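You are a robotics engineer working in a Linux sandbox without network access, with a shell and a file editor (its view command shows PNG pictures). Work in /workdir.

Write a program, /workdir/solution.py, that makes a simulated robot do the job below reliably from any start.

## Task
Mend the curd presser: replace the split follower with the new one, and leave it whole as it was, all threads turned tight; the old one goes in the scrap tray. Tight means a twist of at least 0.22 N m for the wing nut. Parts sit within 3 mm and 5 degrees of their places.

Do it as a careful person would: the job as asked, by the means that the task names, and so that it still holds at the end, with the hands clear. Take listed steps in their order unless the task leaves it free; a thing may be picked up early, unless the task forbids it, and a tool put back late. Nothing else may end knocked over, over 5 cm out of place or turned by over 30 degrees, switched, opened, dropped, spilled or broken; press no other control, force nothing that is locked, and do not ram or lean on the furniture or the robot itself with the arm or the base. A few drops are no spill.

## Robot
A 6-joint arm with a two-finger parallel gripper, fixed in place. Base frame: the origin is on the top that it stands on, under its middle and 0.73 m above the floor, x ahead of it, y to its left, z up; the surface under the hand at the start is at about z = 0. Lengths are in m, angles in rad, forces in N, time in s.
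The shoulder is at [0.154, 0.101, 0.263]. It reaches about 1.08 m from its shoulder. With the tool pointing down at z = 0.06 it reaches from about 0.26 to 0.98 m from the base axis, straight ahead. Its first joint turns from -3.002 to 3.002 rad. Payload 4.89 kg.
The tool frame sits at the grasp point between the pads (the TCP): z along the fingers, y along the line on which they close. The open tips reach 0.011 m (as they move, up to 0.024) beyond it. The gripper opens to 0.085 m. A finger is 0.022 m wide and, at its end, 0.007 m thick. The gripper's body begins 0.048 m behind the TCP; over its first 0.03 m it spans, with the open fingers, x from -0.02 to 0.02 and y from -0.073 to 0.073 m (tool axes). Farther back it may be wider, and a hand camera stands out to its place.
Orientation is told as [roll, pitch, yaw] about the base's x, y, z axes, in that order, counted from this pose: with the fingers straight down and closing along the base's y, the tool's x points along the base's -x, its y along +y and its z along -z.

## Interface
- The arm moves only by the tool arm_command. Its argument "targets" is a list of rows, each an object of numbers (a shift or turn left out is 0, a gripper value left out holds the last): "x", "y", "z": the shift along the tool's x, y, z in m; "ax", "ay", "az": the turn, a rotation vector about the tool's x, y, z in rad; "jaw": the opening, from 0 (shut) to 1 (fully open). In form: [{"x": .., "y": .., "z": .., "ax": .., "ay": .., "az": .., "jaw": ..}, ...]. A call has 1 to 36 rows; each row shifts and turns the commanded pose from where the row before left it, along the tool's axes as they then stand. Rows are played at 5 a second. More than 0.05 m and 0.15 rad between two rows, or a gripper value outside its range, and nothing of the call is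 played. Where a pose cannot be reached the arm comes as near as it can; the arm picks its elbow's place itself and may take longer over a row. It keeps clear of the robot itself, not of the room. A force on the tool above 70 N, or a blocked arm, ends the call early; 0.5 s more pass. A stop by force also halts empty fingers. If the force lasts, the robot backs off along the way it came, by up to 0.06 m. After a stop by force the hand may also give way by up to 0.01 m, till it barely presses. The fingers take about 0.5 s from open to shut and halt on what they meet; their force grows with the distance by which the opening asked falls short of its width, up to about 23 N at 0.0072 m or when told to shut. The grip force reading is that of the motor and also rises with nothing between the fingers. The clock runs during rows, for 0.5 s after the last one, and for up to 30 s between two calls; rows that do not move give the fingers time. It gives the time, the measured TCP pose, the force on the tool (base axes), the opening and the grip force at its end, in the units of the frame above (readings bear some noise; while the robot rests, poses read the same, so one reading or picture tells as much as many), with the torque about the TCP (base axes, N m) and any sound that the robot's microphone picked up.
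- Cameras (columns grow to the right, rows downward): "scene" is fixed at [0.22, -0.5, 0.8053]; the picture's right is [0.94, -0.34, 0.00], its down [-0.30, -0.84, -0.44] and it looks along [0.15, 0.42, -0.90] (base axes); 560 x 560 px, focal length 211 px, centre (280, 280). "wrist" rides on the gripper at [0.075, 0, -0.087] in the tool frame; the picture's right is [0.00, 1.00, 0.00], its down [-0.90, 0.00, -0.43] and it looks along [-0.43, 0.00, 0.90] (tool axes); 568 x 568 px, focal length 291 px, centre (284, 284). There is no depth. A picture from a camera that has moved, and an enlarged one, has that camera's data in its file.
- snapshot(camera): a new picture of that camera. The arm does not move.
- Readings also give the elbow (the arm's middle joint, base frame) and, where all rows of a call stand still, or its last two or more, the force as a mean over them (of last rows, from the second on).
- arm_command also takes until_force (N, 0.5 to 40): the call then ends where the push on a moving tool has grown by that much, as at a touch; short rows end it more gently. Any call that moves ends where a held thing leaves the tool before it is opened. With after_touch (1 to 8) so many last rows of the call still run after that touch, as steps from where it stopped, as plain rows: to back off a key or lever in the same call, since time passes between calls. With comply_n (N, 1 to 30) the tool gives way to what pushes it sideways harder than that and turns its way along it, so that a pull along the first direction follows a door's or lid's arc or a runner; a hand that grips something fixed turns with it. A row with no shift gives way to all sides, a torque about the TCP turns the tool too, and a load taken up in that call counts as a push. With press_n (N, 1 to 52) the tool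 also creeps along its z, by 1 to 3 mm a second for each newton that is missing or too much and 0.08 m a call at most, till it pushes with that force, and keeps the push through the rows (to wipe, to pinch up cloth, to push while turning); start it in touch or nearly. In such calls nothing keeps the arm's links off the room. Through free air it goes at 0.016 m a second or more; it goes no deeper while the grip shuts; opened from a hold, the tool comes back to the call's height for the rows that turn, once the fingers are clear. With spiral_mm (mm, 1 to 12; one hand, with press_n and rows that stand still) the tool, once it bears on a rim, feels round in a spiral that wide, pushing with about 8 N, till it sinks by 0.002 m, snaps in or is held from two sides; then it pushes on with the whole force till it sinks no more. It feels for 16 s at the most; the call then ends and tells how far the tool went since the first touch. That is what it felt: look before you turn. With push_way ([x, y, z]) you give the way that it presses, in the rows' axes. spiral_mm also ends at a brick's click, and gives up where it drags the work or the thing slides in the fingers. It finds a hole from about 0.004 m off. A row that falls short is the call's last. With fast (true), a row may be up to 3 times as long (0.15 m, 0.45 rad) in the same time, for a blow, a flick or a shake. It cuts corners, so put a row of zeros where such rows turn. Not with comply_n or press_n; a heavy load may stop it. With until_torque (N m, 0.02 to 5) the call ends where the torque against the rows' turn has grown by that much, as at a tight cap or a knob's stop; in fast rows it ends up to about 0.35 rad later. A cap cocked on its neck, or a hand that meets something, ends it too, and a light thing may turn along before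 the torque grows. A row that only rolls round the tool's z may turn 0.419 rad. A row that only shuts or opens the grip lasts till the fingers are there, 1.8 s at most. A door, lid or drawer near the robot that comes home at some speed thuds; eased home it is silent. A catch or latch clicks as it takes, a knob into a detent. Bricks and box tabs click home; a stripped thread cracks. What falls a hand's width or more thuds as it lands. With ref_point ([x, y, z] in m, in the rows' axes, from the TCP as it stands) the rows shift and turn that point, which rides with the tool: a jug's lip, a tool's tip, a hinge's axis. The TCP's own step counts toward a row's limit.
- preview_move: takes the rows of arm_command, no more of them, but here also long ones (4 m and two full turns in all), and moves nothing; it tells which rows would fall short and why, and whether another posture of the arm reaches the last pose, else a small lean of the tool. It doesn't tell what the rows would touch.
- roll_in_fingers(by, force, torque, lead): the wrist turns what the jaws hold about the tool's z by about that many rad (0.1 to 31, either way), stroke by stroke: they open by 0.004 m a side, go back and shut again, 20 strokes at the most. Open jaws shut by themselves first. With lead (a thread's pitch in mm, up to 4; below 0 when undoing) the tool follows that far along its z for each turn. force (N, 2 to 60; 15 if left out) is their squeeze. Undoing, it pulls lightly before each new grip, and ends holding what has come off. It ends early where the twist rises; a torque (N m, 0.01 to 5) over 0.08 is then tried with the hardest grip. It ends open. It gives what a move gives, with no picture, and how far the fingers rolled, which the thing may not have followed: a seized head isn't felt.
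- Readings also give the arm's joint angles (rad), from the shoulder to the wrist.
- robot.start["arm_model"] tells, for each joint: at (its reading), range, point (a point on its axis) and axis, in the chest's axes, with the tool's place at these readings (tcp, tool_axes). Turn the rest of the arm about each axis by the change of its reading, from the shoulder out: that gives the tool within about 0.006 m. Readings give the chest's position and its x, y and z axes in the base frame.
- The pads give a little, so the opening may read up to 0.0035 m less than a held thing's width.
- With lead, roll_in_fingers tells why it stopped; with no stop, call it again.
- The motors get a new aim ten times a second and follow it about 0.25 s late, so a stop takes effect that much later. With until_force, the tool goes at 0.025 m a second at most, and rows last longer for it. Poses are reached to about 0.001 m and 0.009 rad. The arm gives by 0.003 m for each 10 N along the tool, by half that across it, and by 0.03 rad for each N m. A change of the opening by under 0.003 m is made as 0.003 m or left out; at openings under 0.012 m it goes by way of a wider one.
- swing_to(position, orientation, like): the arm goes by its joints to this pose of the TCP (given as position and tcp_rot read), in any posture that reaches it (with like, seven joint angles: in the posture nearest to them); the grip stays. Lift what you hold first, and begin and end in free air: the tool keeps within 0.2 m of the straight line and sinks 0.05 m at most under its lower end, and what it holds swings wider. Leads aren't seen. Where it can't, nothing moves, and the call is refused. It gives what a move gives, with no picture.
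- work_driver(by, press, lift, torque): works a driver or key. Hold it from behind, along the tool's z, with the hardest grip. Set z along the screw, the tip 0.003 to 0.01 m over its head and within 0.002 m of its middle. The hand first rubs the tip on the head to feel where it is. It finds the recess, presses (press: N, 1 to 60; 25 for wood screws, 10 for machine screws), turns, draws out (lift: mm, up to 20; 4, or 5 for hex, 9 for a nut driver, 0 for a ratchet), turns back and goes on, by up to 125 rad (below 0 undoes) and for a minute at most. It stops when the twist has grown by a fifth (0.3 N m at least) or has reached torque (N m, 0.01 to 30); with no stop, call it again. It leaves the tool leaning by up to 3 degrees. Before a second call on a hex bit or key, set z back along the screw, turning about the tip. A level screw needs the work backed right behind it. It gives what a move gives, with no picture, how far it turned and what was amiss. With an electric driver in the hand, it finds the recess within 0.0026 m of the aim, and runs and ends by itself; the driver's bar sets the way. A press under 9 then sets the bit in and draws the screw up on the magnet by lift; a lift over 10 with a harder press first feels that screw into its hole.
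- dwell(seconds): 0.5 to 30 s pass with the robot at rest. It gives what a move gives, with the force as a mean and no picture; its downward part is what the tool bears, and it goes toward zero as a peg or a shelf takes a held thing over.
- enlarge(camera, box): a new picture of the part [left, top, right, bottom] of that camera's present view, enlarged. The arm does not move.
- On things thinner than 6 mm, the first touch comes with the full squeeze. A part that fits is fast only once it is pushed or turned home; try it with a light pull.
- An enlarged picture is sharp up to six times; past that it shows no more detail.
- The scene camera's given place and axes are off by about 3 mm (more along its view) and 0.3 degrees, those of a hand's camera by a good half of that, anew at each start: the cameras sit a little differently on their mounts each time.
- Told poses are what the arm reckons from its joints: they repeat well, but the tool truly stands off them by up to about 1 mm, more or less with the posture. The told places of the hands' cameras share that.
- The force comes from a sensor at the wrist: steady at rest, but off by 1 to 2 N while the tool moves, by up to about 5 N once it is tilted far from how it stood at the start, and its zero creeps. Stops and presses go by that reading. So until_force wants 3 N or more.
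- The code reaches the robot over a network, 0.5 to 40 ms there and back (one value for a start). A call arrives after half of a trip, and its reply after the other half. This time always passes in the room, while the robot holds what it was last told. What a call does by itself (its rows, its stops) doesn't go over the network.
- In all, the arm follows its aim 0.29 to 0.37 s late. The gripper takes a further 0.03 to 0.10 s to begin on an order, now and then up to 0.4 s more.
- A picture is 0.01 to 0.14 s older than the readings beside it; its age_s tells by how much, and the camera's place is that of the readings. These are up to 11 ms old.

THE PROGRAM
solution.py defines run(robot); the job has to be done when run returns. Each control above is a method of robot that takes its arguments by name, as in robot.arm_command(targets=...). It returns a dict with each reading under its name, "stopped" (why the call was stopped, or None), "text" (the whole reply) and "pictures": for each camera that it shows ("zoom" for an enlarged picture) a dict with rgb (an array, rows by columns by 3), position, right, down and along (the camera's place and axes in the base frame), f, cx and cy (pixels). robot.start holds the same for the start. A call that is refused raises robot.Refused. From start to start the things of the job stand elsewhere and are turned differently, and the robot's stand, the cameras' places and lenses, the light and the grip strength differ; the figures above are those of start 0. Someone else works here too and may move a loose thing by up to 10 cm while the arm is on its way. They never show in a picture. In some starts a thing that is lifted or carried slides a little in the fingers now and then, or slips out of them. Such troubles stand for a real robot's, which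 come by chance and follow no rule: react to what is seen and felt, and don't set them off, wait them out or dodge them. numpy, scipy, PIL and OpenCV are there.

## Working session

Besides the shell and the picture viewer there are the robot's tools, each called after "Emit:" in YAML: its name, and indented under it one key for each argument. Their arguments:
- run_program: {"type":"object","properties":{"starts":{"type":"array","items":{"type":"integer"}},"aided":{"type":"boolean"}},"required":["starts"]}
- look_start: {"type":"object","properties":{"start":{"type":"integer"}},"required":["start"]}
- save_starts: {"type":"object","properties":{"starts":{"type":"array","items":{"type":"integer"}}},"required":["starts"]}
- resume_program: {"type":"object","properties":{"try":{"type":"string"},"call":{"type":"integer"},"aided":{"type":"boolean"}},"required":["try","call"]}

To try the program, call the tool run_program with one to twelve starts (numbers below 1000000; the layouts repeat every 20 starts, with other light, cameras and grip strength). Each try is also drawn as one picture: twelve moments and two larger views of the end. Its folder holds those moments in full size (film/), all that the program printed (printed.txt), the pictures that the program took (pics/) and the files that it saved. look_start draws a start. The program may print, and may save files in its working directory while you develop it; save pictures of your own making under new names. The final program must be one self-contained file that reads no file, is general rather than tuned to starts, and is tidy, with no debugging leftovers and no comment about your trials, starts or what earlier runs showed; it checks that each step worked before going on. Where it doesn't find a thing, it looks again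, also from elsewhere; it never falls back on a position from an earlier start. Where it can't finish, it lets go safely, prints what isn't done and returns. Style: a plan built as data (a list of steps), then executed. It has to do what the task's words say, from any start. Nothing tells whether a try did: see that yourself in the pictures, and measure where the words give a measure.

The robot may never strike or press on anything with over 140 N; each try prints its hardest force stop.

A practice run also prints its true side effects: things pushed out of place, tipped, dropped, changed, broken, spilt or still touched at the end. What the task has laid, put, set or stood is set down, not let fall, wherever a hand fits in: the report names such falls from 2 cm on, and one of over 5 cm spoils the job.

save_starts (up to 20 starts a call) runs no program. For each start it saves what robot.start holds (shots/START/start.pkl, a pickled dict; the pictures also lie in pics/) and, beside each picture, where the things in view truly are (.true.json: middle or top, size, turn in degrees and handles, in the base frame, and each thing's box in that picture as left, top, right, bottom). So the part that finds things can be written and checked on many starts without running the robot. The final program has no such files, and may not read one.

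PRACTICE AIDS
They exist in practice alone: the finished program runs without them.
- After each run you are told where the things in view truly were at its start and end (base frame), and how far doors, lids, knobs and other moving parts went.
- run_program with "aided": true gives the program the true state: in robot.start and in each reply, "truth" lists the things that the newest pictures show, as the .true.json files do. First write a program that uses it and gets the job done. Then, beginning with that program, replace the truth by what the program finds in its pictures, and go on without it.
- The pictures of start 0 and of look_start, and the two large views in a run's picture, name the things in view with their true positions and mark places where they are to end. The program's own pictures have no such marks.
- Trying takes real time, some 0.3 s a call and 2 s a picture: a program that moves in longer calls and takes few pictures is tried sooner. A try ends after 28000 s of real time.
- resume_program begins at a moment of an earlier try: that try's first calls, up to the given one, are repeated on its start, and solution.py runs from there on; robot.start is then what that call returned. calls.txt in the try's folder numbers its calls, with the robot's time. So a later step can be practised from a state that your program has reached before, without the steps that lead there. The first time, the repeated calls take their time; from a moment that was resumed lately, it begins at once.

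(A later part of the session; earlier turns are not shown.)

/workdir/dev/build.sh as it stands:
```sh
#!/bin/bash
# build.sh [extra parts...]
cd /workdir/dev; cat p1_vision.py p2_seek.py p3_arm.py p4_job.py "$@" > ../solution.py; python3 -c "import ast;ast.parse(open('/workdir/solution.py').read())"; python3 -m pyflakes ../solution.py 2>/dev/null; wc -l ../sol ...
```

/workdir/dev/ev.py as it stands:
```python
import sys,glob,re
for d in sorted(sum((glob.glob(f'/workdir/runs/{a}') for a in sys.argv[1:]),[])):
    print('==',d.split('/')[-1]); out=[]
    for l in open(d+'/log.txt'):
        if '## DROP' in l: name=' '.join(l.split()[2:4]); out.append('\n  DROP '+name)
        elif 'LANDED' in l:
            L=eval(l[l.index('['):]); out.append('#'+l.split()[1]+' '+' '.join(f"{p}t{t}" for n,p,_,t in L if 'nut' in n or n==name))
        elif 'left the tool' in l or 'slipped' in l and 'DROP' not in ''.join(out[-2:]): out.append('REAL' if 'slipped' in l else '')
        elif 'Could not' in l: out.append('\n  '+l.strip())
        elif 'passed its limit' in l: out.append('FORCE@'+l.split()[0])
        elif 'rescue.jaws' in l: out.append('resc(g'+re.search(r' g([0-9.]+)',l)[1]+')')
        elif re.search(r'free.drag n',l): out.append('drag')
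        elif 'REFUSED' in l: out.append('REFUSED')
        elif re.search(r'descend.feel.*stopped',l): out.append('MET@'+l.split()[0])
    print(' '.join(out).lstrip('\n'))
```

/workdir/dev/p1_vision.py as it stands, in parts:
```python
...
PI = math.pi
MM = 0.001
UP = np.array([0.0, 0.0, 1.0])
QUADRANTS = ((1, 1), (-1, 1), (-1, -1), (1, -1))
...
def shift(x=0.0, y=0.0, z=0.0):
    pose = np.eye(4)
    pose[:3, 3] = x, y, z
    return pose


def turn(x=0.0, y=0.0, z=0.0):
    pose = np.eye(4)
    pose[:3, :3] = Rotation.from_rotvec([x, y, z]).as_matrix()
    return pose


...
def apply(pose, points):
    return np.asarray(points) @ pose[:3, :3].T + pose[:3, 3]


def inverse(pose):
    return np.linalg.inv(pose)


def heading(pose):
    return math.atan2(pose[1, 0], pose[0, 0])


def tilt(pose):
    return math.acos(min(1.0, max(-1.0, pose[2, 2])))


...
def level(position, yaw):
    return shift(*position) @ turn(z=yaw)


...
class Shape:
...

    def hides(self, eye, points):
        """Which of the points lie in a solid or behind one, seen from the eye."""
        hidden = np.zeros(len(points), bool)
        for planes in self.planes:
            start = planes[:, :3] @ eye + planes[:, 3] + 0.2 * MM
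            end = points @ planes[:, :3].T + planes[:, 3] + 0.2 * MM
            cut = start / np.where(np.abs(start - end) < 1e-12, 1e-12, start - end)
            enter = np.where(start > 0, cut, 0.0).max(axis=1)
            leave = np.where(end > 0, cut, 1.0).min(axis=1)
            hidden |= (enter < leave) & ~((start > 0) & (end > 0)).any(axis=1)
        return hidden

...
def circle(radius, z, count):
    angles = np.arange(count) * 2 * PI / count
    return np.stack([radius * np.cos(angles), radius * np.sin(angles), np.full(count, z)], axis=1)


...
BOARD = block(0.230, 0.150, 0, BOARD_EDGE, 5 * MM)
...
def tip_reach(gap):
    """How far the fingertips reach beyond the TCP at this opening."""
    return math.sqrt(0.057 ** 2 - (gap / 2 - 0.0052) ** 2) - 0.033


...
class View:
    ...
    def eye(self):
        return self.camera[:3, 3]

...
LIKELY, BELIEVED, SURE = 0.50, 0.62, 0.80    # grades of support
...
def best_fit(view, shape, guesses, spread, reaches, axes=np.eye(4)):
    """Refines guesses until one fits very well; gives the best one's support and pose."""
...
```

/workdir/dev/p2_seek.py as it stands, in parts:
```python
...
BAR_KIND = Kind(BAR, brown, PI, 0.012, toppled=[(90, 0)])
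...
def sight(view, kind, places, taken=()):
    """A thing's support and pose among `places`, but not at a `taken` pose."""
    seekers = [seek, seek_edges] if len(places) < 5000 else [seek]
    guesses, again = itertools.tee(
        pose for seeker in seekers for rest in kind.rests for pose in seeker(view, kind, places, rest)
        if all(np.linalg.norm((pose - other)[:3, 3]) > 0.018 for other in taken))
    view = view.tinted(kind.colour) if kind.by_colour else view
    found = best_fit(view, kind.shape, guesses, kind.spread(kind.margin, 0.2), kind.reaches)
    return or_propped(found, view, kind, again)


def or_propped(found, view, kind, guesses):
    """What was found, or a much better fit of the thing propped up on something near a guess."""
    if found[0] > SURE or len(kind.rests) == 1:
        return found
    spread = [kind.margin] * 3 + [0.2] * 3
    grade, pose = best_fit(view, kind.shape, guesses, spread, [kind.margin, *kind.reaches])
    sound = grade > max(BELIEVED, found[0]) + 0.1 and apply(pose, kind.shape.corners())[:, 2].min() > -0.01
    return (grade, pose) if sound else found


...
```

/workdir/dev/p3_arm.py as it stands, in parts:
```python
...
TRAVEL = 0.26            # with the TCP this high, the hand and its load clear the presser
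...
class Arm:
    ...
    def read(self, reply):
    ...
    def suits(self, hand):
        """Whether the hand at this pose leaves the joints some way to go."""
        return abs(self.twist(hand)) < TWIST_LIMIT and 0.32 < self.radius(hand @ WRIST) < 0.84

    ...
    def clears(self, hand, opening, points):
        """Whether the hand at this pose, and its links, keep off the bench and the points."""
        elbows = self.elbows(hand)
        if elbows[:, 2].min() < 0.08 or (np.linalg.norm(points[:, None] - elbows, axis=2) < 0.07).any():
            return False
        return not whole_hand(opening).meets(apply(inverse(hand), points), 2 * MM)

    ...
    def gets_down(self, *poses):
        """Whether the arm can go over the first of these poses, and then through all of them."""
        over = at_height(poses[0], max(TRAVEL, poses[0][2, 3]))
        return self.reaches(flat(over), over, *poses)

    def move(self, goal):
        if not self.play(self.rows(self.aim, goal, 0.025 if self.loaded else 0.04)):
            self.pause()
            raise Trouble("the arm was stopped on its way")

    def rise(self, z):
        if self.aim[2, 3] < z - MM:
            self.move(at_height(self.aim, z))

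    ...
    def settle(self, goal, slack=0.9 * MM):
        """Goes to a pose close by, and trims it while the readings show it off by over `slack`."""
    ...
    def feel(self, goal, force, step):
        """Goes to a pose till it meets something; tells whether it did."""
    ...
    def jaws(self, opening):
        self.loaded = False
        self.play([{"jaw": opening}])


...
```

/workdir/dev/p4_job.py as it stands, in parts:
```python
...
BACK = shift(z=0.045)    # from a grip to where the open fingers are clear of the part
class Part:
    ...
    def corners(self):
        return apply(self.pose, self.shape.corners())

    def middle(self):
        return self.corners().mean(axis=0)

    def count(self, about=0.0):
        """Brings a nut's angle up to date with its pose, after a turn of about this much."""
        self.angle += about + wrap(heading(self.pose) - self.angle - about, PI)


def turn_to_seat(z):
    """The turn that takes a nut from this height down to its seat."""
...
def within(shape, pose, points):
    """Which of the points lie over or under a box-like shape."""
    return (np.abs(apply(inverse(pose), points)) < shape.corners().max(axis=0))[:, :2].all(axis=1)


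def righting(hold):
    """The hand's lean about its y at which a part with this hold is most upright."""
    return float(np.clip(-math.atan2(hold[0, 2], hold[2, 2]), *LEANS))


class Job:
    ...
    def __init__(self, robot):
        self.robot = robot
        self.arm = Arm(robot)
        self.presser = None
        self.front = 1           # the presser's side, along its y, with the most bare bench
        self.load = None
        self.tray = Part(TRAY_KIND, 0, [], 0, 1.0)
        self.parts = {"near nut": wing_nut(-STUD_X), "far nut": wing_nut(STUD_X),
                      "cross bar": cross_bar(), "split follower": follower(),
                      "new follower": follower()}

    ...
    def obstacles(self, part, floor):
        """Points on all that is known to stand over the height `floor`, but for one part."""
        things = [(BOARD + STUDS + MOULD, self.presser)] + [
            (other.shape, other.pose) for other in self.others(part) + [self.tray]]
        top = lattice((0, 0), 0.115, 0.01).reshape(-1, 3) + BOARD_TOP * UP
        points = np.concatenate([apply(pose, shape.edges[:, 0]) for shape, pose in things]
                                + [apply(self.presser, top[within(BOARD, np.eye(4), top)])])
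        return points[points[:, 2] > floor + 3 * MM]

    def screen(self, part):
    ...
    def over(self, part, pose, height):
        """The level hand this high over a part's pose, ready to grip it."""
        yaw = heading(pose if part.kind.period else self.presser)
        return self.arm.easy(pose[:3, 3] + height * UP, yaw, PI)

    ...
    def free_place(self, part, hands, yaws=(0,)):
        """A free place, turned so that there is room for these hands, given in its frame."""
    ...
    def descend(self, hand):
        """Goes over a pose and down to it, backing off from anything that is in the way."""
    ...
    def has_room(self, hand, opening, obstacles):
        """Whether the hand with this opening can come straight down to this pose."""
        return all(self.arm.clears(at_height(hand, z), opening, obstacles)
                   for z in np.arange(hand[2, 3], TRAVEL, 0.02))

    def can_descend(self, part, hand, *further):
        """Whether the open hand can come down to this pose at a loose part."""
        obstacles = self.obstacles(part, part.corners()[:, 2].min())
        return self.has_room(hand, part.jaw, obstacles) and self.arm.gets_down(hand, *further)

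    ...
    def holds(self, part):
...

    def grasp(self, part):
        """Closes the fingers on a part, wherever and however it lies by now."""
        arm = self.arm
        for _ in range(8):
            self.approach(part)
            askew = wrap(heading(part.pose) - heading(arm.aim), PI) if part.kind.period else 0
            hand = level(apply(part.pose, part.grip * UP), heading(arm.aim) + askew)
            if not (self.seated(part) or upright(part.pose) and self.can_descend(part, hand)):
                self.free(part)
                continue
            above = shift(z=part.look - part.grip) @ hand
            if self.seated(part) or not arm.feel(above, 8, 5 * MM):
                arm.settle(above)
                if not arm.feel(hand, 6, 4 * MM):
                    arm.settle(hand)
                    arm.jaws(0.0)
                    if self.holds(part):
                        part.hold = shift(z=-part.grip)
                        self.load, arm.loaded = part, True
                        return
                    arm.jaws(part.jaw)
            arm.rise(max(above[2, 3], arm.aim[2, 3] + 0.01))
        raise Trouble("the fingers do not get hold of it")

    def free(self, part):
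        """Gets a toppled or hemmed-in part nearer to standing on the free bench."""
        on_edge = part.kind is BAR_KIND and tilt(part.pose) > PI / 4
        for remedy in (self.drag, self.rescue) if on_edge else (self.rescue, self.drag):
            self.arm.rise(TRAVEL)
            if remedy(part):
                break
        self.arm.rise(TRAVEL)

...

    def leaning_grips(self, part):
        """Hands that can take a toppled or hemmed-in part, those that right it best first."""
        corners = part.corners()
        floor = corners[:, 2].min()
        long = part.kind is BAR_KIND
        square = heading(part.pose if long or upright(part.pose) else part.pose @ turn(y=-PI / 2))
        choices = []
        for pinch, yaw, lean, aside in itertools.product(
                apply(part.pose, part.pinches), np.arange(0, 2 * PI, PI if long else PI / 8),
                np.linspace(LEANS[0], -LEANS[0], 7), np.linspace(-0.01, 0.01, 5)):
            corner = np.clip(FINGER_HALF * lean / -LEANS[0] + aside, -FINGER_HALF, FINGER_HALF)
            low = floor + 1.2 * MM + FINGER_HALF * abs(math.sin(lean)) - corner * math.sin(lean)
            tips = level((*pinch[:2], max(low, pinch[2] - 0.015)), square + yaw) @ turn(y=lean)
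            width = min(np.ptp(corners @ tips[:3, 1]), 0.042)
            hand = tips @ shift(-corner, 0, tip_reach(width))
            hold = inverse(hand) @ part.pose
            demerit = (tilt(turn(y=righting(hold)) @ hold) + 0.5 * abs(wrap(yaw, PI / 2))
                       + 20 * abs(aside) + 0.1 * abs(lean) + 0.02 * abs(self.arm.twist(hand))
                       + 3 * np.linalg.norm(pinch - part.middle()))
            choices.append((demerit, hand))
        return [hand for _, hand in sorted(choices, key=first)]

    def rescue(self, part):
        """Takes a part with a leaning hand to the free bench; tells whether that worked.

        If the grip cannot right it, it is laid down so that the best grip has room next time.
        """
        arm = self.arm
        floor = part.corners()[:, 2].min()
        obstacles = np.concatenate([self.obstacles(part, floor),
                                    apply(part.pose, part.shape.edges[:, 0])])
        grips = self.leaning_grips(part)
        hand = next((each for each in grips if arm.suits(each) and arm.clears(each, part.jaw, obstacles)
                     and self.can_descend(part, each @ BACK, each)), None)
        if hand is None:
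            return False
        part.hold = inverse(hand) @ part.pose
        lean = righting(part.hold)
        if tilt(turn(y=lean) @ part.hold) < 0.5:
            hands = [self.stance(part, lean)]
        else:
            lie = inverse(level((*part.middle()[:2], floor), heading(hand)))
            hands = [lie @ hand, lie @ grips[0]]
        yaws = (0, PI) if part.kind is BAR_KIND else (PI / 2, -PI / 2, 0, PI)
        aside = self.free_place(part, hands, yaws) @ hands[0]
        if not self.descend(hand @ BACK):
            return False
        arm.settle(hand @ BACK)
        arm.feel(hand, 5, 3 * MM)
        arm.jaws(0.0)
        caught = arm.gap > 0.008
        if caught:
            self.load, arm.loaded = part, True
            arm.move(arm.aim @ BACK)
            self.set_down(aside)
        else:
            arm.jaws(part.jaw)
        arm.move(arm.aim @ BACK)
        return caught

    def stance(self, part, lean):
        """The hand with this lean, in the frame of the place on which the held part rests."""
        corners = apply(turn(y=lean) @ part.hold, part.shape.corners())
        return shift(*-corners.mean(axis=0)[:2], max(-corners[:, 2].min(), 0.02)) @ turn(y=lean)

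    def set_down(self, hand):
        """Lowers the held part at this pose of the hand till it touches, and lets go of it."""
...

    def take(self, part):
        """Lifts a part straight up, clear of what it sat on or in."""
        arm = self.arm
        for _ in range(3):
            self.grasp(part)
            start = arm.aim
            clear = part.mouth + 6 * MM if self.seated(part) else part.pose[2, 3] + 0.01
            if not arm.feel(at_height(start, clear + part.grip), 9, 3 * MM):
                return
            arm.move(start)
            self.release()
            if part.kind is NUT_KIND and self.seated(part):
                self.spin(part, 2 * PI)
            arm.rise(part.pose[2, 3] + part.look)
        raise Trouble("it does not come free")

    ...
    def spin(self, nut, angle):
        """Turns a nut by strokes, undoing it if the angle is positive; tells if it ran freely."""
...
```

```bash
cd /workdir/dev && mkdir -p bak3 && cp p*.py bak3/ && python3 - <<'E'
import re
def sub(fn, old, new, count=1):
    s=open(fn).read()
    assert s.count(old)==count, (fn, old[:60], s.count(old))
    open(fn,'w').write(s.replace(old,new))

sub('p2_seek.py','''    seekers = [seek, seek_edges] if len(places) < 5000 else [seek]
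''','''    seekers = [seek, seek_edges] if 0 < len(places) < 5000 else [seek]
''')
sub('p2_seek.py','''    if found[0] > SURE or len(kind.rests) == 1:
        return found
    spread = [kind.margin] * 3 + [0.2] * 3
    grade, pose = best_fit(view, kind.shape, guesses, spread, [kind.margin, *kind.reaches])
    sound = grade > max(BELIEVED, found[0]) + 0.1 and apply(pose, kind.shape.corners())[:, 2].min() > -0.01
    return (grade, pose) if sound else found
''','''    least = max(BELIEVED, found[0]) + 0.1
    spread = [kind.margin] * 3 + [0.2] * 3
    for guess in guesses if len(kind.rests) > 1 else ():
        if found[0] > SURE:
            break
        grade, pose = best_fit(view, kind.shape, [guess], spread, [kind.margin, *kind.reaches])
        if grade > least and -0.01 < kind.shape.foot(pose) < kind.shape.foot(guess) + 0.012:
            found = max(found, (grade, pose), key=first)
    return found
''')
sub('p1_vision.py','''    def hides(self, eye, points):
''','''    def foot(self, pose):
        """The height of its lowest point at this pose."""
        return apply(pose, self.corners())[:, 2].min()

    def hides(self, eye, points):
''')

f='p4_job.py'
sub(f,'''    def middle(self):
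        return self.corners().mean(axis=0)
''','''    def middle(self):
        return self.corners().mean(axis=0)

    def foot(self):
        return self.shape.foot(self.pose)

    def on_edge(self):
        return self.kind is BAR_KIND and tilt(self.pose) > PI / 4
''')
sub(f,'''        self.load = None
        self.tray = Part''','''        self.load = None
        self.bumps = []          # points at which the fingertips have met something unforeseen
        self.tray = Part''')
sub(f,'''                                + [apply(self.presser, top[within(BOARD, np.eye(4), top)])])
''','''                                + [apply(self.presser, top[within(BOARD, np.eye(4), top)])]
                                + self.bumps)
''')
sub(f,'''        obstacles = self.obstacles(part, part.corners()[:, 2].min())
        return self.has_room''','''        obstacles = self.obstacles(part, part.foot())
        return self.has_room''')
sub(f,'''    def grasp(self, part):
        """Closes the fingers on a part, wherever and however it lies by now."""
        arm = self.arm
        for _ in range(8):''','''    def straddle(self, hand):
        """Brings the open fingers round a part; notes where they are if they do not get there."""
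        arm = self.arm
        if arm.feel(hand, 6, 3 * MM) and np.linalg.norm((arm.hand - hand)[:3, 3]) > 4 * MM:
            tips = [(i * 0.008, j * (arm.gap / 2 + 0.004), -tip_reach(arm.gap)) for i, j in QUADRANTS]
            self.bumps.append(apply(arm.hand, tips))
            return False
        return True

    def grasp(self, part):
        """Closes the fingers on a part, wherever and however it lies by now."""
        arm = self.arm
        for attempt in range(10):''')
sub(f,'''                self.free(part)
                continue''','''                self.free(part, attempt)
                continue''')
sub(f,'''                if not arm.feel(hand, 6, 4 * MM):
                    arm.settle(hand)
                    arm.jaws(0.0)
                    if self.holds(part):
                        part.hold = shift(z=-part.grip)
                        self.load, arm.loaded = part, True
                        return
''','''                if self.straddle(hand):
                    arm.settle(hand)
                    arm.jaws(0.0)
                    if self.holds(part):
                        return self.bear(part, shift(z=-part.grip))
''')
s=open(f).read()
a=s.index('    def free(self, part):'); b=s.index('    def leaning_grips')
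s=s[:a]+'''    def bear(self, part, hold):
        part.hold, self.bumps = hold, []
        self.load, self.arm.loaded = part, True

    def free(self, part, attempt):
        """Gets a toppled or hemmed-in part nearer to standing on the free bench."""
        drag_first = part.on_edge() != (attempt % 4 == 3)
        for remedy in (self.drag, self.rescue) if drag_first else (self.rescue, self.drag):
            self.arm.rise(TRAVEL)
            if remedy(part):
                break
        self.arm.rise(TRAVEL)

    def drag(self, part):
        """Draws a part into the open with the shut fingertips, or tips a bar on edge over.

        Tells whether there was room to try it.
        """
        arm = self.arm
        middle, obstacles = part.middle(), self.obstacles(part, part.foot())
        ways = apply(turn(z=heading(part.pose) + PI / 2),
                     circle(0.045, 0, 2 if part.kind is BAR_KIND else 12))
        ways = sorted(ways, key=lambda way: -cdist([middle + way, middle + way / 2], obstacles)
                      .min(axis=1).sum())
        top = np.append(middle[:2], part.corners()[:, 2].max() + tip_reach(0) + 5 * MM)
        for way, yaw in itertools.product(ways[:3], np.arange(0, 2 * PI, PI / 2)):
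            hand = level(top - 0.6 * way * part.on_edge(), math.atan2(-way[1], -way[0]) + yaw)
            low = shift(z=-0.012) @ hand
            path = (hand, low, shift(*way) @ low)
            if (arm.suits(hand) and all(self.has_room(pose, 0.0, obstacles) for pose in path[::2])
                    and arm.gets_down(*path)):
                arm.jaws(0.0)
                if self.descend(hand):
                    arm.feel(low, 3, MM)
                    arm.feel(shift(*way - MM * UP) @ arm.aim, 10, 3 * MM)
                return True
        return False

'''+s[b:]
a=s.index('    def rescue(self, part):'); b=s.index('    def stance')
s=s[:a]+'''    def rescue(self, part):
        """Takes a part with a leaning hand to the free bench; tells if there was room to try it.

        If the grip cannot right it, it is laid down so that the best grip has room next time.
        """
        arm = self.arm
        obstacles = np.concatenate([self.obstacles(part, part.foot()),
                                    apply(part.pose, part.shape.edges[:, 0])])
        grips = self.leaning_grips(part)
        hand = next((grip for grip in grips if arm.suits(grip)
                     and arm.clears(grip, part.jaw, obstacles)
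                     and self.can_descend(part, grip @ BACK, grip)), None)
        if hand is None:
            return False
        part.hold = inverse(hand) @ part.pose
        lean = righting(part.hold)
        if tilt(turn(y=lean) @ part.hold) < 0.5:
            hands = [self.stance(part, lean)]
        else:
            lie = inverse(level((*part.middle()[:2], part.foot()), heading(hand)))
            hands = [lie @ hand, lie @ grips[0]]
        yaws = (0, PI) if part.kind is BAR_KIND else (PI / 2, -PI / 2, 0, PI)
        aside = self.free_place(part, hands, yaws) @ hands[0]
        if self.descend(hand @ BACK):
            arm.settle(hand @ BACK)
            if self.straddle(hand):
                arm.jaws(0.0)
                if arm.gap > 0.012:
                    self.bear(part, part.hold)
                    arm.move(arm.aim @ BACK)
                    self.set_down(aside)
                else:
                    arm.jaws(part.jaw)
            arm.move(arm.aim @ BACK)
        return True

'''+s[b:]
open(f,'w').write(s)
sub(f,'''        corners = part.corners()
        floor = corners[:, 2].min()
        long =''','''        corners, floor = part.corners(), part.foot()
        long =''')
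sub(f,'''                self.spin(part, 2 * PI)
''','''                self.spin(part, -PI)
                self.spin(part, 3 * PI)
''')
E
./build.sh p9_dev.py x_risky.py; sed -n 1,60p t_dfind.py
```

```text
1818 ../solution.py
from t_drops import *
import types
S=load('p1_vision','p2_seek','p3_arm','p4_job')
def mkjob(d):
    job=S.Job.__new__(S.Job); sn=d['snap']
    job.presser=sn['presser']; job.front=sn['front']; job.load=None
    job.tray=S.Part(S.TRAY_KIND,0,0,0,1.0); job.tray.pose=sn['tray']
    job.parts={"near nut": S.wing_nut(-S.STUD_X), "far nut": S.wing_nut(S.STUD_X),"cross bar": S.cross_bar(), "split follower": S.follower(),"new follower": S.follower()}
    for k,(p,h) in sn['parts'].items(): job.parts[k].pose=p; job.parts[k].home=h
    return job
def P(T):
    if T is None: return None
    e=Rotation.from_matrix(T[:3,:3]).as_euler('ZYX',degrees=True); return f"y{e[0]:.0f} p{e[1]:.0f} r{e[2]:.0f}"
if __name__=='__main__':
  ims=[]
  for f in sorted(sum((glob.glob(f'/workdir/runs/{a}') for a in sys.argv[1:]),[])):
    d,views=load_drop(S,f); t=landed(d); job=mkjob(d); part=job.parts[d['name']]
    centre=views[0].eye*[1,1,0]; part.pose=S.level(centre,0); out=[]
    for v in views:
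        t0=time.time()
        for r in (0.16,0.45):
            g,p=job.search(v,part,centre,r)
            if g>S.SURE: break
        c=None if p is None else S.apply(p,(part.shape.corners().min(0)+part.shape.corners().max(0))/2)
        out.append(f"{g:.2f} "+('-' if p is None else f"err{np.round((c-t['centre'])*1e3).astype(int).tolist()} t{math.degrees(S.tilt(p)):.0f}")+f" {time.time()-t0:.0f}s")
    print(f[14:].replace('/drop_','#')[:-4],d['name'],'t',t['tilt'],'z',round(t['centre'][2]*1e3),'|',' | '.join(out))
```

```bash
cd /workdir/dev && python3 - <<'E'
def sub(fn, old, new, count=1):
    s=open(fn).read()
    assert s.count(old)==count, (fn, old[:60], s.count(old))
    open(fn,'w').write(s.replace(old,new))
f='p4_job.py'
sub(f,'''        if arm.feel(hand, 6, 3 * MM) and np.linalg.norm((arm.hand - hand)[:3, 3]) > 4 * MM:
''','''        if not arm.feel(hand, 6, 3 * MM):
            arm.settle(hand)
        elif np.linalg.norm((arm.hand - hand)[:3, 3]) > 4 * MM:
''')
sub(f,'''                if self.straddle(hand):
                    arm.settle(hand)
''','''                if self.straddle(hand):
''')
E
sed -i 's/job.load=None/job.load=None; job.bumps=[]/' t_dfind.py; nproc; (time timeout 570 python3 t_dfind.py '031_*/drop_*.pkl') 2>&1 | cut -c1-200
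```

```text
2
031_start0#1 far nut t 0 z 11 | 0.86 err[31, -42, -2] t92 1s | 0.93 err[32, -41, -2] t92 1s | 0.90 err[30, -42, -2] t92 2s
031_start0#2 split follower t 0 z 33 | 0.87 err[3, -2, 0] t0 0s | 0.90 err[3, 0, 0] t0 0s | 0.47 err[-517, -214, -1] t121 1s
031_start0#3 cross bar t 0 z 9 | 0.84 err[1, -1, 0] t0 0s | 0.81 err[1, 0, 0] t0 0s | 0.79 err[0, -1, 0] t0 4s
031_start1#1 near nut t 125 z 8 | 0.88 err[-1, 0, -2] t126 2s | 0.84 err[-1, 1, 0] t125 1s | 0.80 err[-1, 1, 0] t125 6s
031_start1#2 cross bar t 0 z 147 | 0.48 err[281, -106, -129] t90 3s | 0.54 err[35, 212, -129] t90 4s | 0.38 err[-433, -77, -129] t90 4s
031_start1#3 cross bar t 180 z 9 | 0.85 err[0, 0, 0] t0 2s | 0.82 err[0, 1, 0] t0 3s | 0.90 err[-3, 1, -2] t5 4s
031_start1#4 near nut t 125 z 8 | 0.90 err[-1, 0, 0] t125 1s | 0.89 err[0, 1, 1] t112 10s | 0.87 err[-1, 1, 0] t125 1s
031_start2#1 near nut t 0 z 35 | 0.46 err[-12, -57, -2] t92 6s | 0.64 err[117, -234, -27] t125 7s | 0.51 err[48, -229, -26] t92 8s
031_start2#2 far nut t 0 z 174 | 0.51 err[331, -201, -165] t92 7s | 0.75 err[331, -151, -168] t53 9s | 0.46 err[30, 308, -163] t0 9s
031_start2#3 cross bar t 41 z 19 | 0.39 err[177, -272, -1] t90 4s | 0.33 err[34, 39, -1] t90 4s | 0.51 err[-3, 0, -10] t0 4s
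031_start4#1 near nut t 0 z 174 | 0.59 err[-56, -282, -163] t0 7s | 0.78 err[192, -224, -166] t125 10s | 0.56 err[170, -221, -165] t92 9s
031_start4#2 split follower t 0 z 105 | 0.35 err[-252, 37, -72] t0 1s | 0.51 err[318, -341, -73] t121 1s | 0.42 err[-79, -231, -72] t0 1s
031_start4#3 cross bar t 180 z 9 | 0.79 err[0, -1, 0] t0 3s | 0.91 err[0, 1, -5] t8 3s | 0.94 err[0, -1, 0] t0 0s
031_start5#1 near nut t 125 z 8 | 0.79 err[1, 1, 0] t125 7s | 0.82 err[0, 1, 0] t125 1s | 0.80 err[1, 1, 0] t125 5s
031_start5#2 far nut t 0 z 11 | 0.61 err[344, -104, -2] t92 7s | 0.93 err[-1, 1, -1] t0 0s | 0.78 err[-1, 1, -1] t0 8s
031_start5#3 split follower t 0 z 105 | 0.41 err[-251, 30, -73] t121 1s | 0.45 err[184, -291, -73] t121 1s | 0.50 err[-60, -289, -73] t121 1s
031_start5#4 cross bar t 0 z 244 | 0.97 err[34, 25, -235] t0 3s | 0.97 err[33, 25, -235] t0 3s | 0.75 err[41, -1, -235] t0 4s
031_start6#1 near nut t 0 z 174 | 0.76 err[228, -442, -167] t91 6s | 0.60 err[378, 216, -166] t125 8s | 0.50 err[271, 171, -165] t92 8s
031_start7#1 cross bar t 0 z 9 | 0.45 err[0, 4, 9] t90 3s | 0.78 err[0, 1, 0] t0 4s | 0.93 err[-2, 0, -3] t6 4s
031_start7#2 new follower t 0 z 33 | 0.86 err[-1, -1, 0] t0 1s | 0.86 err[-1, -1, 0] t0 1s | 0.73 err[-1, -1, 0] t0 2s
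031_start7#3 cross bar t 180 z 9 | 0.90 err[-2, 0, -2] t6 2s | 0.85 err[-1, 0, 0] t0 0s | 1.00 err[0, 0, 0] t0 0s
031_start7#4 near nut t 0 z 11 | 0.83 err[-1, 0, 0] t0 0s | 0.75 err[0, 1, 0] t0 11s | 0.85 err[0, 0, 0] t0 0s
031_start8#1 new follower t 0 z 33 | 0.85 err[0, -1, 0] t0 0s | 0.92 err[0, -1, 0] t0 0s | 0.94 err[-1, -2, 0] t0 0s
031_start8#2 cross bar t 0 z 9 | 0.62 err[21, -45, 0] t0 3s | 0.87 err[0, 1, 5] t5 3s | 0.59 err[-25, 51, 0] t0 4s

real	4m4.882s
user	4m1.298s
sys	0m11.143s
```

```bash
cd /workdir/dev && ./build.sh p9_dev.py x_risky.py
```

```text
1819 ../solution.py
```

Emit:
run_program:
  starts: [2,4,8,9,10,11,12,13]
  aided: true

```text
start 2: the program ran to its end; ended at 1396 s after 1068 calls; force stops 0; side effects: none; picture: runs/033_start2/film.png
truly, at the start (base frame, m): curd mould middle [0.2, -0.57, 0.062], turned -90.0 degrees; new follower middle [0.178, -0.83, 0.033], turned 125.0 degrees; cross bar middle [0.2, -0.57, 0.147], turned -90.0 degrees; wing nut middle [0.2, -0.485, 0.166], turned -90.0 degrees; wing nut middle [0.2, -0.655, 0.166], turned -90.0 degrees; split follower middle [0.2, -0.57, 0.105], turned -90.0 degrees; scrap top [0.305, -0.3, 0.004], turned -90.0 degrees; scrap tray middle [0.305, -0.3, 0.015], turned -90.0 degrees
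truly, at the end (base frame, m): curd mould middle [0.2, -0.571, 0.062], turned -90.0 degrees; new follower middle [0.2, -0.572, 0.105], turned -114.0 degrees; cross bar middle [0.199, -0.571, 0.147], turned -90.0 degrees; wing nut middle [0.2, -0.485, 0.174], turned -90.0 degrees; wing nut middle [0.2, -0.655, 0.166], turned 62.0 degrees; split follower middle [0.307, -0.3, 0.037], turned -132.0 degrees; scrap top [0.306, -0.299, 0.004], turned -89.0 degrees; scrap tray middle [0.306, -0.299, 0.015], turned -89.0 degrees
end at 1396.2 calls 1068

start 4: the program ran to its end; ended at 659 s after 541 calls; force stops 2, the hardest at 96 N; side effects: cp split was dropped, not set down; picture: runs/033_start4/film.png
truly, at the start (base frame, m): curd mould middle [0.3, -0.52, 0.062], turned -90.0 degrees; new follower middle [0.205, -0.75, 0.033], turned 0.0 degrees; cross bar middle [0.3, -0.52, 0.147], turned -90.0 degrees; wing nut middle [0.3, -0.435, 0.166], turned -90.0 degrees; wing nut middle [0.3, -0.605, 0.166], turned -90.0 degrees; split follower middle [0.3, -0.52, 0.105], turned -90.0 degrees; scrap top [0.405, -0.25, 0.004], turned -90.0 degrees; scrap tray middle [0.405, -0.25, 0.015], turned -90.0 degrees
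truly, at the end (base frame, m): curd mould middle [0.3, -0.52, 0.062], turned -90.0 degrees; new follower middle [0.205, -0.75, 0.033], turned 0.0 degrees; cross bar middle [0.031, -0.54, 0.009], turned -90.0 degrees; wing nut middle [0.13, -0.52, 0.011], turned -90.0 degrees; wing nut middle [0.13, -0.62, 0.011], turned -90.0 degrees; split follower middle [0.686, -0.279, 0.033], turned -137.0 degrees; scrap top [0.405, -0.25, 0.004], turned -90.0 degrees; scrap tray middle [0.405, -0.25, 0.015], turned -90.0 degrees
[658s] Could not put the split follower in the scrap tray: the fingers do not get hold of it.
end at 658.5 calls 541

start 8: the program ran to its end; ended at 608 s after 457 calls; force stops 0; side effects: none; picture: runs/033_start8/film.png
truly, at the start (base frame, m): curd mould middle [0.3, -0.52, 0.062], turned -90.0 degrees; new follower middle [0.296, -0.768, 0.033], turned -22.0 degrees; cross bar middle [0.3, -0.52, 0.147], turned -90.0 degrees; wing nut middle [0.3, -0.435, 0.166], turned -90.0 degrees; wing nut middle [0.3, -0.605, 0.166], turned -90.0 degrees; split follower middle [0.3, -0.52, 0.105], turned -90.0 degrees; scrap top [0.405, -0.25, 0.004], turned -90.0 degrees
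truly, at the end (base frame, m): curd mould middle [0.3, -0.52, 0.062], turned -90.0 degrees; new follower middle [-0.062, -1.052, 0.033], turned -179.0 degrees; cross bar middle [0.031, -0.53, 0.009], turned -90.0 degrees; wing nut middle [0.13, -0.519, 0.011], turned -90.0 degrees; wing nut middle [0.13, -0.619, 0.011], turned -90.0 degrees; split follower middle [0.406, -0.249, 0.037], turned -98.0 degrees; scrap top [0.405, -0.25, 0.004], turned -90.0 degrees
[608s] Could not put the new follower in the mould: it is nowhere to be seen.
end at 608.4 calls 456

start 9: the program ran to its end; ended at 672 s after 517 calls; force stops 0; side effects: none; picture: runs/033_start9/film.png
truly, at the start (base frame, m): curd mould middle [0.25, -0.52, 0.062], turned -90.0 degrees; new follower middle [0.167, -0.843, 0.033], turned 116.0 degrees; cross bar middle [0.25, -0.52, 0.147], turned -90.0 degrees; wing nut middle [0.25, -0.435, 0.166], turned -90.0 degrees; wing nut middle [0.25, -0.605, 0.166], turned -90.0 degrees; split follower middle [0.25, -0.52, 0.105], turned -90.0 degrees; scrap top [0.355, -0.25, 0.004], turned -90.0 degrees
truly, at the end (base frame, m): curd mould middle [0.251, -0.52, 0.062], turned -90.0 degrees; new follower middle [0.243, -0.508, 0.104], turned -146.0 degrees; cross bar middle [-0.019, -0.659, 0.009], turned -90.0 degrees; wing nut middle [0.05, -0.643, 0.009], turned -104.0 degrees; split follower middle [0.357, -0.25, 0.037], turned -79.0 degrees; scrap top [0.355, -0.25, 0.004], turned -90.0 degrees; leaflet middle [0.554, -0.738, 0.133], turned -90.0 degrees
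[672s] Could not put the new follower in the mould: it is nowhere to be seen.
end at 672.2 calls 517

start 10: the program ran to its end; ended at 792 s after 627 calls; force stops 0; side effects: cp split was dropped, not set down; picture: runs/033_start10/film.png
truly, at the start (base frame, m): curd mould middle [0.25, -0.52, 0.062], turned -90.0 degrees; new follower middle [0.255, -0.801, 0.033], turned 163.0 degrees; cross bar middle [0.25, -0.52, 0.147], turned -90.0 degrees; wing nut middle [0.25, -0.605, 0.166], turned -90.0 degrees; split follower middle [0.25, -0.52, 0.105], turned -90.0 degrees; scrap top [0.355, -0.25, 0.004], turned -90.0 degrees; scrap tray middle [0.355, -0.25, 0.015], turned -90.0 degrees
truly, at the end (base frame, m): curd mould middle [0.25, -0.52, 0.062], turned -90.0 degrees; new follower middle [0.255, -0.801, 0.033], turned 163.0 degrees; cross bar middle [-0.019, -0.652, 0.009], turned -90.0 degrees; wing nut middle [0.048, -0.64, 0.008], turned -33.0 degrees; split follower middle [0.587, -0.513, 0.035], turned -61.0 degrees; scrap top [0.355, -0.25, 0.004], turned -90.0 degrees; leaflet middle [0.564, -0.751, 0.133], turned -98.0 degrees
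[792s] Could not put the split follower in the scrap tray: the fingers do not get hold of it.
end at 791.8 calls 627

start 11: the program ran to its end; ended at 1047 s after 737 calls; force stops 0; side effects: none; picture: runs/033_start11/film.png
truly, at the start (base frame, m): curd mould middle [0.25, -0.42, 0.062], turned -90.0 degrees; new follower middle [0.248, -0.658, 0.033], turned -62.0 degrees; cross bar middle [0.25, -0.42, 0.147], turned -90.0 degrees; wing nut middle [0.25, -0.505, 0.166], turned -90.0 degrees; split follower middle [0.25, -0.42, 0.105], turned -90.0 degrees; scrap top [0.355, -0.15, 0.004], turned -90.0 degrees
truly, at the end (base frame, m): curd mould middle [0.25, -0.42, 0.062], turned -90.0 degrees; new follower middle [0.249, -0.421, 0.105], turned -113.0 degrees; cross bar middle [0.249, -0.42, 0.147], turned -90.0 degrees; wing nut middle [-0.02, -0.421, 0.011], turned -92.0 degrees; wing nut middle [0.25, -0.505, 0.166], turned -119.0 degrees; split follower middle [0.356, -0.15, 0.037], turned -143.0 degrees; scrap top [0.355, -0.15, 0.004], turned -90.0 degrees; leaflet middle [0.54, -0.684, 0.133], turned -85.0 degrees
[1047s] Could not put the near nut on its stud: it is nowhere to be seen.
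end at 1047.0 calls 731

start 12: the program ran to its end; ended at 1616 s after 1199 calls; force stops 0; side effects: none; picture: runs/033_start12/film.png
truly, at the start (base frame, m): curd mould middle [0.3, -0.52, 0.062], turned -90.0 degrees; new follower middle [0.326, -0.786, 0.033], turned -83.0 degrees; cross bar middle [0.3, -0.52, 0.147], turned -90.0 degrees; wing nut middle [0.3, -0.435, 0.166], turned -90.0 degrees; wing nut middle [0.3, -0.605, 0.166], turned -90.0 degrees; split follower middle [0.3, -0.52, 0.105], turned -90.0 degrees; scrap top [0.405, -0.25, 0.004], turned -90.0 degrees
truly, at the end (base frame, m): curd mould middle [0.3, -0.52, 0.062], turned -90.0 degrees; new follower middle [0.301, -0.521, 0.105], turned 146.0 degrees; cross bar middle [0.3, -0.521, 0.147], turned -90.0 degrees; wing nut middle [0.3, -0.435, 0.174], turned 90.0 degrees; wing nut middle [0.3, -0.605, 0.166], turned -119.0 degrees; split follower middle [0.406, -0.251, 0.037], turned -90.0 degrees; scrap tray middle [0.405, -0.25, 0.015], turned -90.0 degrees; leaflet middle [0.548, -0.726, 0.133], turned -85.0 degrees
end at 1616.2 calls 1199

start 13: the program ran to its end; ended at 996 s after 4780 calls; force stops 0; side effects: none; picture: runs/033_start13/film.png
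truly, at the start (base frame, m): curd mould middle [0.25, -0.57, 0.062], turned -90.0 degrees; new follower middle [0.195, -0.875, 0.033], turned -162.0 degrees; cross bar middle [0.25, -0.57, 0.147], turned -90.0 degrees; wing nut middle [0.25, -0.485, 0.166], turned -90.0 degrees; wing nut middle [0.25, -0.655, 0.166], turned -90.0 degrees; split follower middle [0.25, -0.57, 0.105], turned -90.0 degrees; scrap top [0.355, -0.3, 0.004], turned -90.0 degrees; scrap tray middle [0.355, -0.3, 0.015], turned -90.0 degrees
truly, at the end (base frame, m): curd mould middle [0.25, -0.57, 0.062], turned -90.0 degrees; new follower middle [0.25, -0.57, 0.105], turned -162.0 degrees; cross bar middle [-0.019, -0.578, 0.009], turned -90.0 degrees; wing nut middle [0.08, -0.57, 0.011], turned 90.0 degrees; wing nut middle [0.08, -0.669, 0.011], turned -90.0 degrees; split follower middle [0.356, -0.3, 0.037], turned -90.0 degrees; scrap top [0.355, -0.3, 0.004], turned -90.0 degrees
[996s] Could not put the cross bar on the studs: the fingers do not get hold of it.
end at 996.3 calls 4780
```

```bash
cd /workdir && python3 dev/ev.py '033_*'; cat dev/t_drops.py
```

```text
== 033_start10
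  DROP cross bar #1 [85, -255, 9]t0 resc(g35.9) 
  DROP split follower #2 [-8, 310, 35]t2 MET@436 MET@457 MET@478 MET@499 MET@519 MET@538 MET@557 MET@598 MET@617 
  ## Could not put the split follower in the scrap tray: the fingers do not get hold of it.
== 033_start11
  DROP split follower #1 [-125, 129, 33]t0 REFUSED REFUSED REFUSED REFUSED REFUSED REFUSED 
  ## Could not put the near nut on its stud: it is nowhere to be seen.
== 033_start12
  DROP cross bar #1 [24, -286, 9]t180 resc(g35.9)  REAL  REAL  REAL  REAL resc(g0.0) resc(g51.2) resc(g42.1)  REAL resc(g42.1)  REAL resc(g0.0) resc(g51.2) 
  DROP far nut #2 [5, -171, 11]t0 [107, -33, 35]t0 resc(g17.9) 
  DROP near nut #3 [-59, -61, 35]t0 [85, 0, 166]t0 resc(g17.9)  REAL resc(g42.1) resc(g42.1)  REAL
== 033_start13
  DROP far nut #1 [1, -170, 11]t0 [89, -54, 35]t0 resc(g41.5) 
  DROP cross bar #2 [38, -119, 9]t0 resc(g36.0) 
  ## Could not put the cross bar on the studs: the fingers do not get hold of it.
== 033_start2
  DROP far nut #1 [0, -170, 11]t0 [85, 0, 174]t0 
  DROP split follower #2 [-163, 84, 35]t129 resc(g35.6) resc(g35.6) resc(g35.6) 
  DROP new follower #3 [187, -43, 33]t0 
  DROP cross bar #4 [58, -123, 9]t0 resc(g36.0) 
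  DROP far nut #5 [0, -170, 11]t0 [94, -88, 11]t0 resc(g41.6)
== 033_start4
  DROP split follower #1 [-242, 386, 33]t0 FORCE@310 FORCE@323 MET@369 MET@389 MET@409 MET@429 MET@449 MET@470 MET@490 MET@510 MET@531 
  ## Could not put the split follower in the scrap tray: the fingers do not get hold of it.
== 033_start8
  DROP split follower #1 [-100, 323, 33]t0 
  DROP new follower #2 [532, -361, 33]t122 REFUSED 
  ## Could not put the new follower in the mould: it is nowhere to be seen.
== 033_start9
  DROP cross bar #1 [90, -236, 9]t180 
  DROP split follower #2 [-38, 134, 33]t0 
  DROP new follower #3 [-12, -7, 104]t121 
  ## Could not put the new follower in the mould: it is nowhere to be seen.
from tools import *
def load_drop(S,path):
    d=pickle.load(open(path,'rb')); views=[]
    for v in d['views']:
        pic=dict(rgb=cv2.imdecode(v['png'],1)[...,::-1].copy(),f=v['focal'],cx=v['centre'][0]+0.5,cy=v['centre'][1]+0.5)
        views.append(S.View(pic,v['camera'],S.Shape(v['solids'])))
    return d,views
def landed(d):
    L=[t for t in d['truth'] if (d['kind']!='follower' or t['name']==d['name'])]
    known=[p for n,(p,h) in d['snap']['parts'].items() if n!=d['name'] and p is not None and d['kind'] in n]
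    L=[t for t in L if all(np.linalg.norm(np.array(t['centre'][:2])-p[:2,3])>0.01 for p in known)] or L
    return L[0] if L else None
if __name__=='__main__':
    S=load('p1_vision','p2_seek'); ims=[]
    for a in sys.argv[1:]:
        r,rest=a.split('/'); s,n=rest.split('#')
        d,views=load_drop(S,f'/workdir/runs/{r}_start{s}/drop_{n}.pkl'); t=landed(d); v=views[1]
        c=v.project(np.array(t['centre'])); h=int(0.14*v.scale(np.array(t['centre'])))
        im=cv2.warpAffine(v.rgb.astype('u1'),np.array([[200/h,0,200-c[0]*200/h],[0,200/h,200-c[1]*200/h]]),(400,400),flags=cv2.INTER_CUBIC)
        cv2.putText(im,a,(4,16),0,0.5,(255,255,0),1); ims.append(im)
    sheet(ims,cols=min(4,len(ims)))
```

```bash
cd /workdir && cat > dev/tail.sh <<'E'
#!/bin/bash
# tail.sh RUN_startN [n] : condensed log after the last drop
f=/workdir/runs/$1/log.txt
n=$(grep -n "it slipped" $f | tail -1 | cut -d: -f1)
tail -n +$((n-1)) $f | grep -v "preview_move\|snapshot\|enlarge\|none of" | awk '/rescue.jaws|straddle|drag.feel|FIT.*(approach|find|confirm)\.view_at|limit|##|release|stopped|REFUSED/' | sed 's/the force on the tool changed by as much as was asked; the commanded pos.*/TOUCH/; s/\.view_at\.best_fit//' | cut -c1-190 | head -${2:-30}
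E
chmod +x dev/tail.sh; for s in 4 10; do echo == $s; dev/tail.sh 033_start$s 26; done
```

```text
== 4
##   it slipped from the fingers
   FIT35 follower find s0.98 of1 (685.1 -279.8 2.8 y2.7 p0.2 r0.8)  TRUE [686, -279] z0 y-137.0 t0
310 t447.2 confirm.travel.move n14 p 656.0 -286.7 355.4 r 45 113 -2838 j7 2.17 F[-0.6, -0.2, 0.2] Tz0.01 g64.4 stopped in row 14: the force on the tool passed its limit at 86 N (the readings
   FIT40 follower find s0.18 of1 (394.0 -390.7 49.2 y141.3 p0.0 r121.0)  TRUE [686, -279] z0 y-137.0 t0
   FIT51 follower find s0.82 of1 (687.3 -279.7 0.0 y7.1 p0.0 r0.0)  TRUE [686, -279] z0 y-137.0 t0
323 t465.2 confirm.travel.move n25 p 655.4 -280.4 356.1 r 56 70 -2719 j7 2.06 F[-0.7, 0.1, -1.3] Tz-0.02 g64.4 stopped in row 25: the force on the tool passed its limit at 96 N (the readings
   FIT103 follower find s0.30 of1 (676.9 -281.9 49.2 y89.3 p0.0 r121.0)  TRUE [686, -279] z0 y-137.0 t0
   FIT106 follower confirm s0.95 of1 (686.4 -279.9 0.0 y-29.4 p0.0 r0.0)  TRUE [686, -279] z0 y-137.0 t0
   FIT107 follower approach s0.91 of1 (685.9 -279.5 -0.0 y-24.4 p0.0 r0.0)  TRUE [686, -279] z0 y-137.0 t0
355 t511.4 grasp.straddle.feel n14{'until_force': 6} p 684.8 -279.1 83.9 r 4 2 -241 j7 -0.38 F[-1.1, 0.2, -1.1] Tz0.01 g64.4 stopped in row 6: TOUCH
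356 t512.4 straddle.feel.pause n0 p 684.9 -279.1 84.2 r 4 0 -241 j7 -0.38 F[-1.4, 0.1, -1.1] Tz0.02 g64.4  
   FIT109 follower find s0.91 of1 (686.3 -279.6 0.0 y17.0 p0.0 r0.0)  TRUE [686, -279] z0 y-137.0 t0
369 t523.0 approach.descend.feel n33{'until_force': 8} p 678.0 -272.7 259.5 r 75 -57 -1354 j7 0.73 F[-0.4, 0.3, -0.4] Tz0.01 g64.4 stopped in row 3: TOUCH
   FIT110 follower approach s0.89 of1 (686.4 -279.5 0.0 y20.1 p0.0 r0.0)  TRUE [686, -279] z0 y-137.0 t0
375 t528.3 take.grasp.feel n36{'until_force': 8} p 677.7 -272.8 250.3 r 72 -54 -1356 j7 0.73 F[-0.5, -0.5, -0.9] Tz0.0 g64.4 stopped in row 8: TOUCH
   FIT112 follower find s0.88 of1 (686.8 -279.6 0.0 y-35.4 p0.0 r0.0)  TRUE [686, -279] z0 y-137.0 t0
389 t538.8 approach.descend.feel n33{'until_force': 8} p 677.6 -273.0 252.2 r 70 -51 -1356 j7 0.73 F[-2.0, -0.2, -1.9] Tz0.01 g64.1 stopped in row 4: TOUCH
   FIT113 follower approach s0.88 of1 (686.4 -279.8 0.0 y-33.4 p0.0 r0.0)  TRUE [686, -279] z0 y-137.0 t0
395 t543.8 take.grasp.feel n36{'until_force': 8} p 677.7 -273.4 250.0 r 71 -52 -1354 j7 0.73 F[-2.6, -0.1, -2.1] Tz0.02 g64.1 stopped in row 7: TOUCH
   FIT115 follower find s0.92 of1 (686.8 -279.8 0.0 y-8.5 p0.0 r0.0)  TRUE [686, -279] z0 y-137.0 t0
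409 t554.3 approach.descend.feel n33{'until_force': 8} p 677.7 -273.2 253.2 r 70 -53 -1358 j7 0.73 F[-2.2, -0.1, -1.9] Tz0.01 g64.1 stopped in row 4: TOUCH
   FIT116 follower approach s0.90 of1 (686.3 -279.4 0.0 y-16.4 p0.0 r0.0)  TRUE [686, -279] z0 y-137.0 t0
415 t559.1 take.grasp.feel n36{'until_force': 8} p 677.4 -273.4 257.0 r 68 -53 -1358 j7 0.73 F[-1.3, -0.4, -1.1] Tz-0.01 g64.4 stopped in row 6: TOUCH
   FIT118 follower find s0.94 of1 (686.1 -279.6 0.0 y-30.9 p0.0 r0.0)  TRUE [686, -279] z0 y-137.0 t0
429 t570.2 approach.descend.feel n33{'until_force': 8} p 677.7 -273.6 239.2 r 71 -51 -1359 j7 0.73 F[-1.5, -0.3, -1.4] Tz0.0 g64.4 stopped in row 7: TOUCH
   FIT119 follower approach s0.91 of1 (686.2 -279.4 0.0 y-46.0 p0.0 r0.0)  TRUE [686, -279] z0 y-137.0 t0
== 10
##   it slipped from the fingers
   FIT74 follower find s0.25 of1 (471.7 -545.2 49.2 y137.0 p0.0 r121.0)  TRUE [560, -512] z0 y-89.0 t2
   FIT95 follower find s0.21 of1 (572.3 -478.2 49.2 y-55.7 p0.0 r121.0)  TRUE [560, -512] z0 y-89.0 t2
   FIT109 follower find s0.29 of1 (340.7 -388.2 49.2 y127.9 p0.0 r121.0)  TRUE [560, -512] z0 y-89.0 t2
   FIT148 follower find s0.57 of1 (562.0 -513.0 0.0 y-0.9 p0.0 r0.0)  TRUE [560, -512] z0 y-89.0 t2
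   FIT161 follower confirm s0.71 of1 (559.8 -513.2 -4.9 y8.1 p2.6 r0.3)  TRUE [560, -512] z0 y-89.0 t2
436 t591.1 approach.descend.feel n33{'until_force': 8} p 560.1 -514.6 145.6 r 2 -2 -1780 j7 0.79 F[0.1, 0.2, 0.3] Tz0.0 g64.5 stopped in row 25: the force on the tool changed by as much as w
   FIT165 follower approach s0.91 of1 (566.5 -514.5 1.6 y-1.9 p-0.2 r-2.3)  TRUE [566, -512] z0 y-83.0 t2
442 t596.4 take.grasp.feel n14{'until_force': 8} p 562.3 -513.6 140.3 r 7 -3 -1782 j7 0.80 F[0.0, 0.3, 0.0] Tz-0.01 g64.5 stopped in row 8: TOUCH
   FIT167 follower find s0.73 of1 (569.8 -514.9 0.0 y8.7 p0.0 r0.0)  TRUE [569, -512] z0 y-80.0 t2
457 t613.2 approach.descend.feel n33{'until_force': 8} p 569.2 -515.9 141.4 r 7 -2 -1771 j7 0.79 F[0.5, 0.6, 0.0] Tz-0.01 g64.5 stopped in row 27: the force on the tool changed by as much as
   FIT171 follower approach s0.89 of1 (570.8 -515.2 0.8 y2.5 p0.1 r-2.2)  TRUE [571, -512] z0 y-78.0 t2
463 t618.9 take.grasp.feel n14{'until_force': 8} p 570.2 -515.0 128.1 r 4 -2 -1775 j7 0.80 F[0.4, 0.6, -0.1] Tz0.0 g64.5 stopped in row 10: the force on the tool changed by as much as was as
   FIT173 follower find s0.69 of1 (574.8 -515.0 0.0 y-10.2 p0.0 r0.0)  TRUE [574, -512] z-1 y-75.0 t2
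478 t636.3 approach.descend.feel n33{'until_force': 8} p 574.7 -515.4 131.2 r 3 -2 -1763 j7 0.79 F[0.5, 0.4, 0.1] Tz-0.02 g64.5 stopped in row 29: the force on the tool changed by as much as
   FIT177 follower approach s0.90 of1 (575.4 -515.2 0.7 y24.7 p0.8 r-2.6)  TRUE [575, -512] z-1 y-73.0 t2
484 t641.7 take.grasp.feel n12{'until_force': 8} p 575.1 -514.6 124.1 r 7 -3 -1766 j7 0.80 F[0.3, 0.3, 0.0] Tz0.0 g64.5 stopped in row 9: TOUCH
   FIT179 follower find s0.72 of1 (577.1 -515.0 0.0 y11.1 p0.0 r0.0)  TRUE [575, -512] z-1 y-73.0 t2
499 t659.5 approach.descend.feel n33{'until_force': 8} p 577.1 -515.8 125.0 r 10 -5 -1761 j7 0.79 F[0.4, 0.3, 0.3] Tz-0.01 g64.5 stopped in row 30: the force on the tool changed by as much a
   FIT183 follower approach s0.89 of1 (576.6 -514.8 0.7 y19.2 p0.7 r-2.7)  TRUE [577, -512] z-1 y-72.0 t2
505 t664.7 take.grasp.feel n10{'until_force': 8} p 576.6 -514.4 119.8 r 5 -9 -1763 j7 0.80 F[0.4, 0.5, -0.1] Tz0.0 g64.5 stopped in row 8: TOUCH
   FIT185 follower find s0.72 of1 (578.5 -515.0 0.0 y-17.0 p0.0 r0.0)  TRUE [577, -512] z-1 y-71.0 t2
519 t679.5 approach.descend.feel n33{'until_force': 8} p 578.1 -514.8 186.7 r -5 -2 -579 j7 -0.39 F[0.4, 0.4, 0.1] Tz-0.02 g64.5 stopped in row 18: the force on the tool changed by as much a
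   FIT189 follower approach s0.90 of1 (579.3 -514.5 1.3 y-2.5 p0.2 r-2.6)  TRUE [579, -512] z-1 y-70.0 t2
525 t685.1 take.grasp.feel n23{'until_force': 8} p 579.0 -514.6 173.2 r -5 -2 -579 j7 -0.39 F[0.0, 0.3, 0.1] Tz-0.01 g64.5 stopped in row 10: the force on the tool changed by as much as was 
   FIT191 follower find s0.74 of1 (583.4 -515.0 0.0 y-2.2 p0.0 r0.0)  TRUE [582, -513] z-1 y-66.0 t2
```

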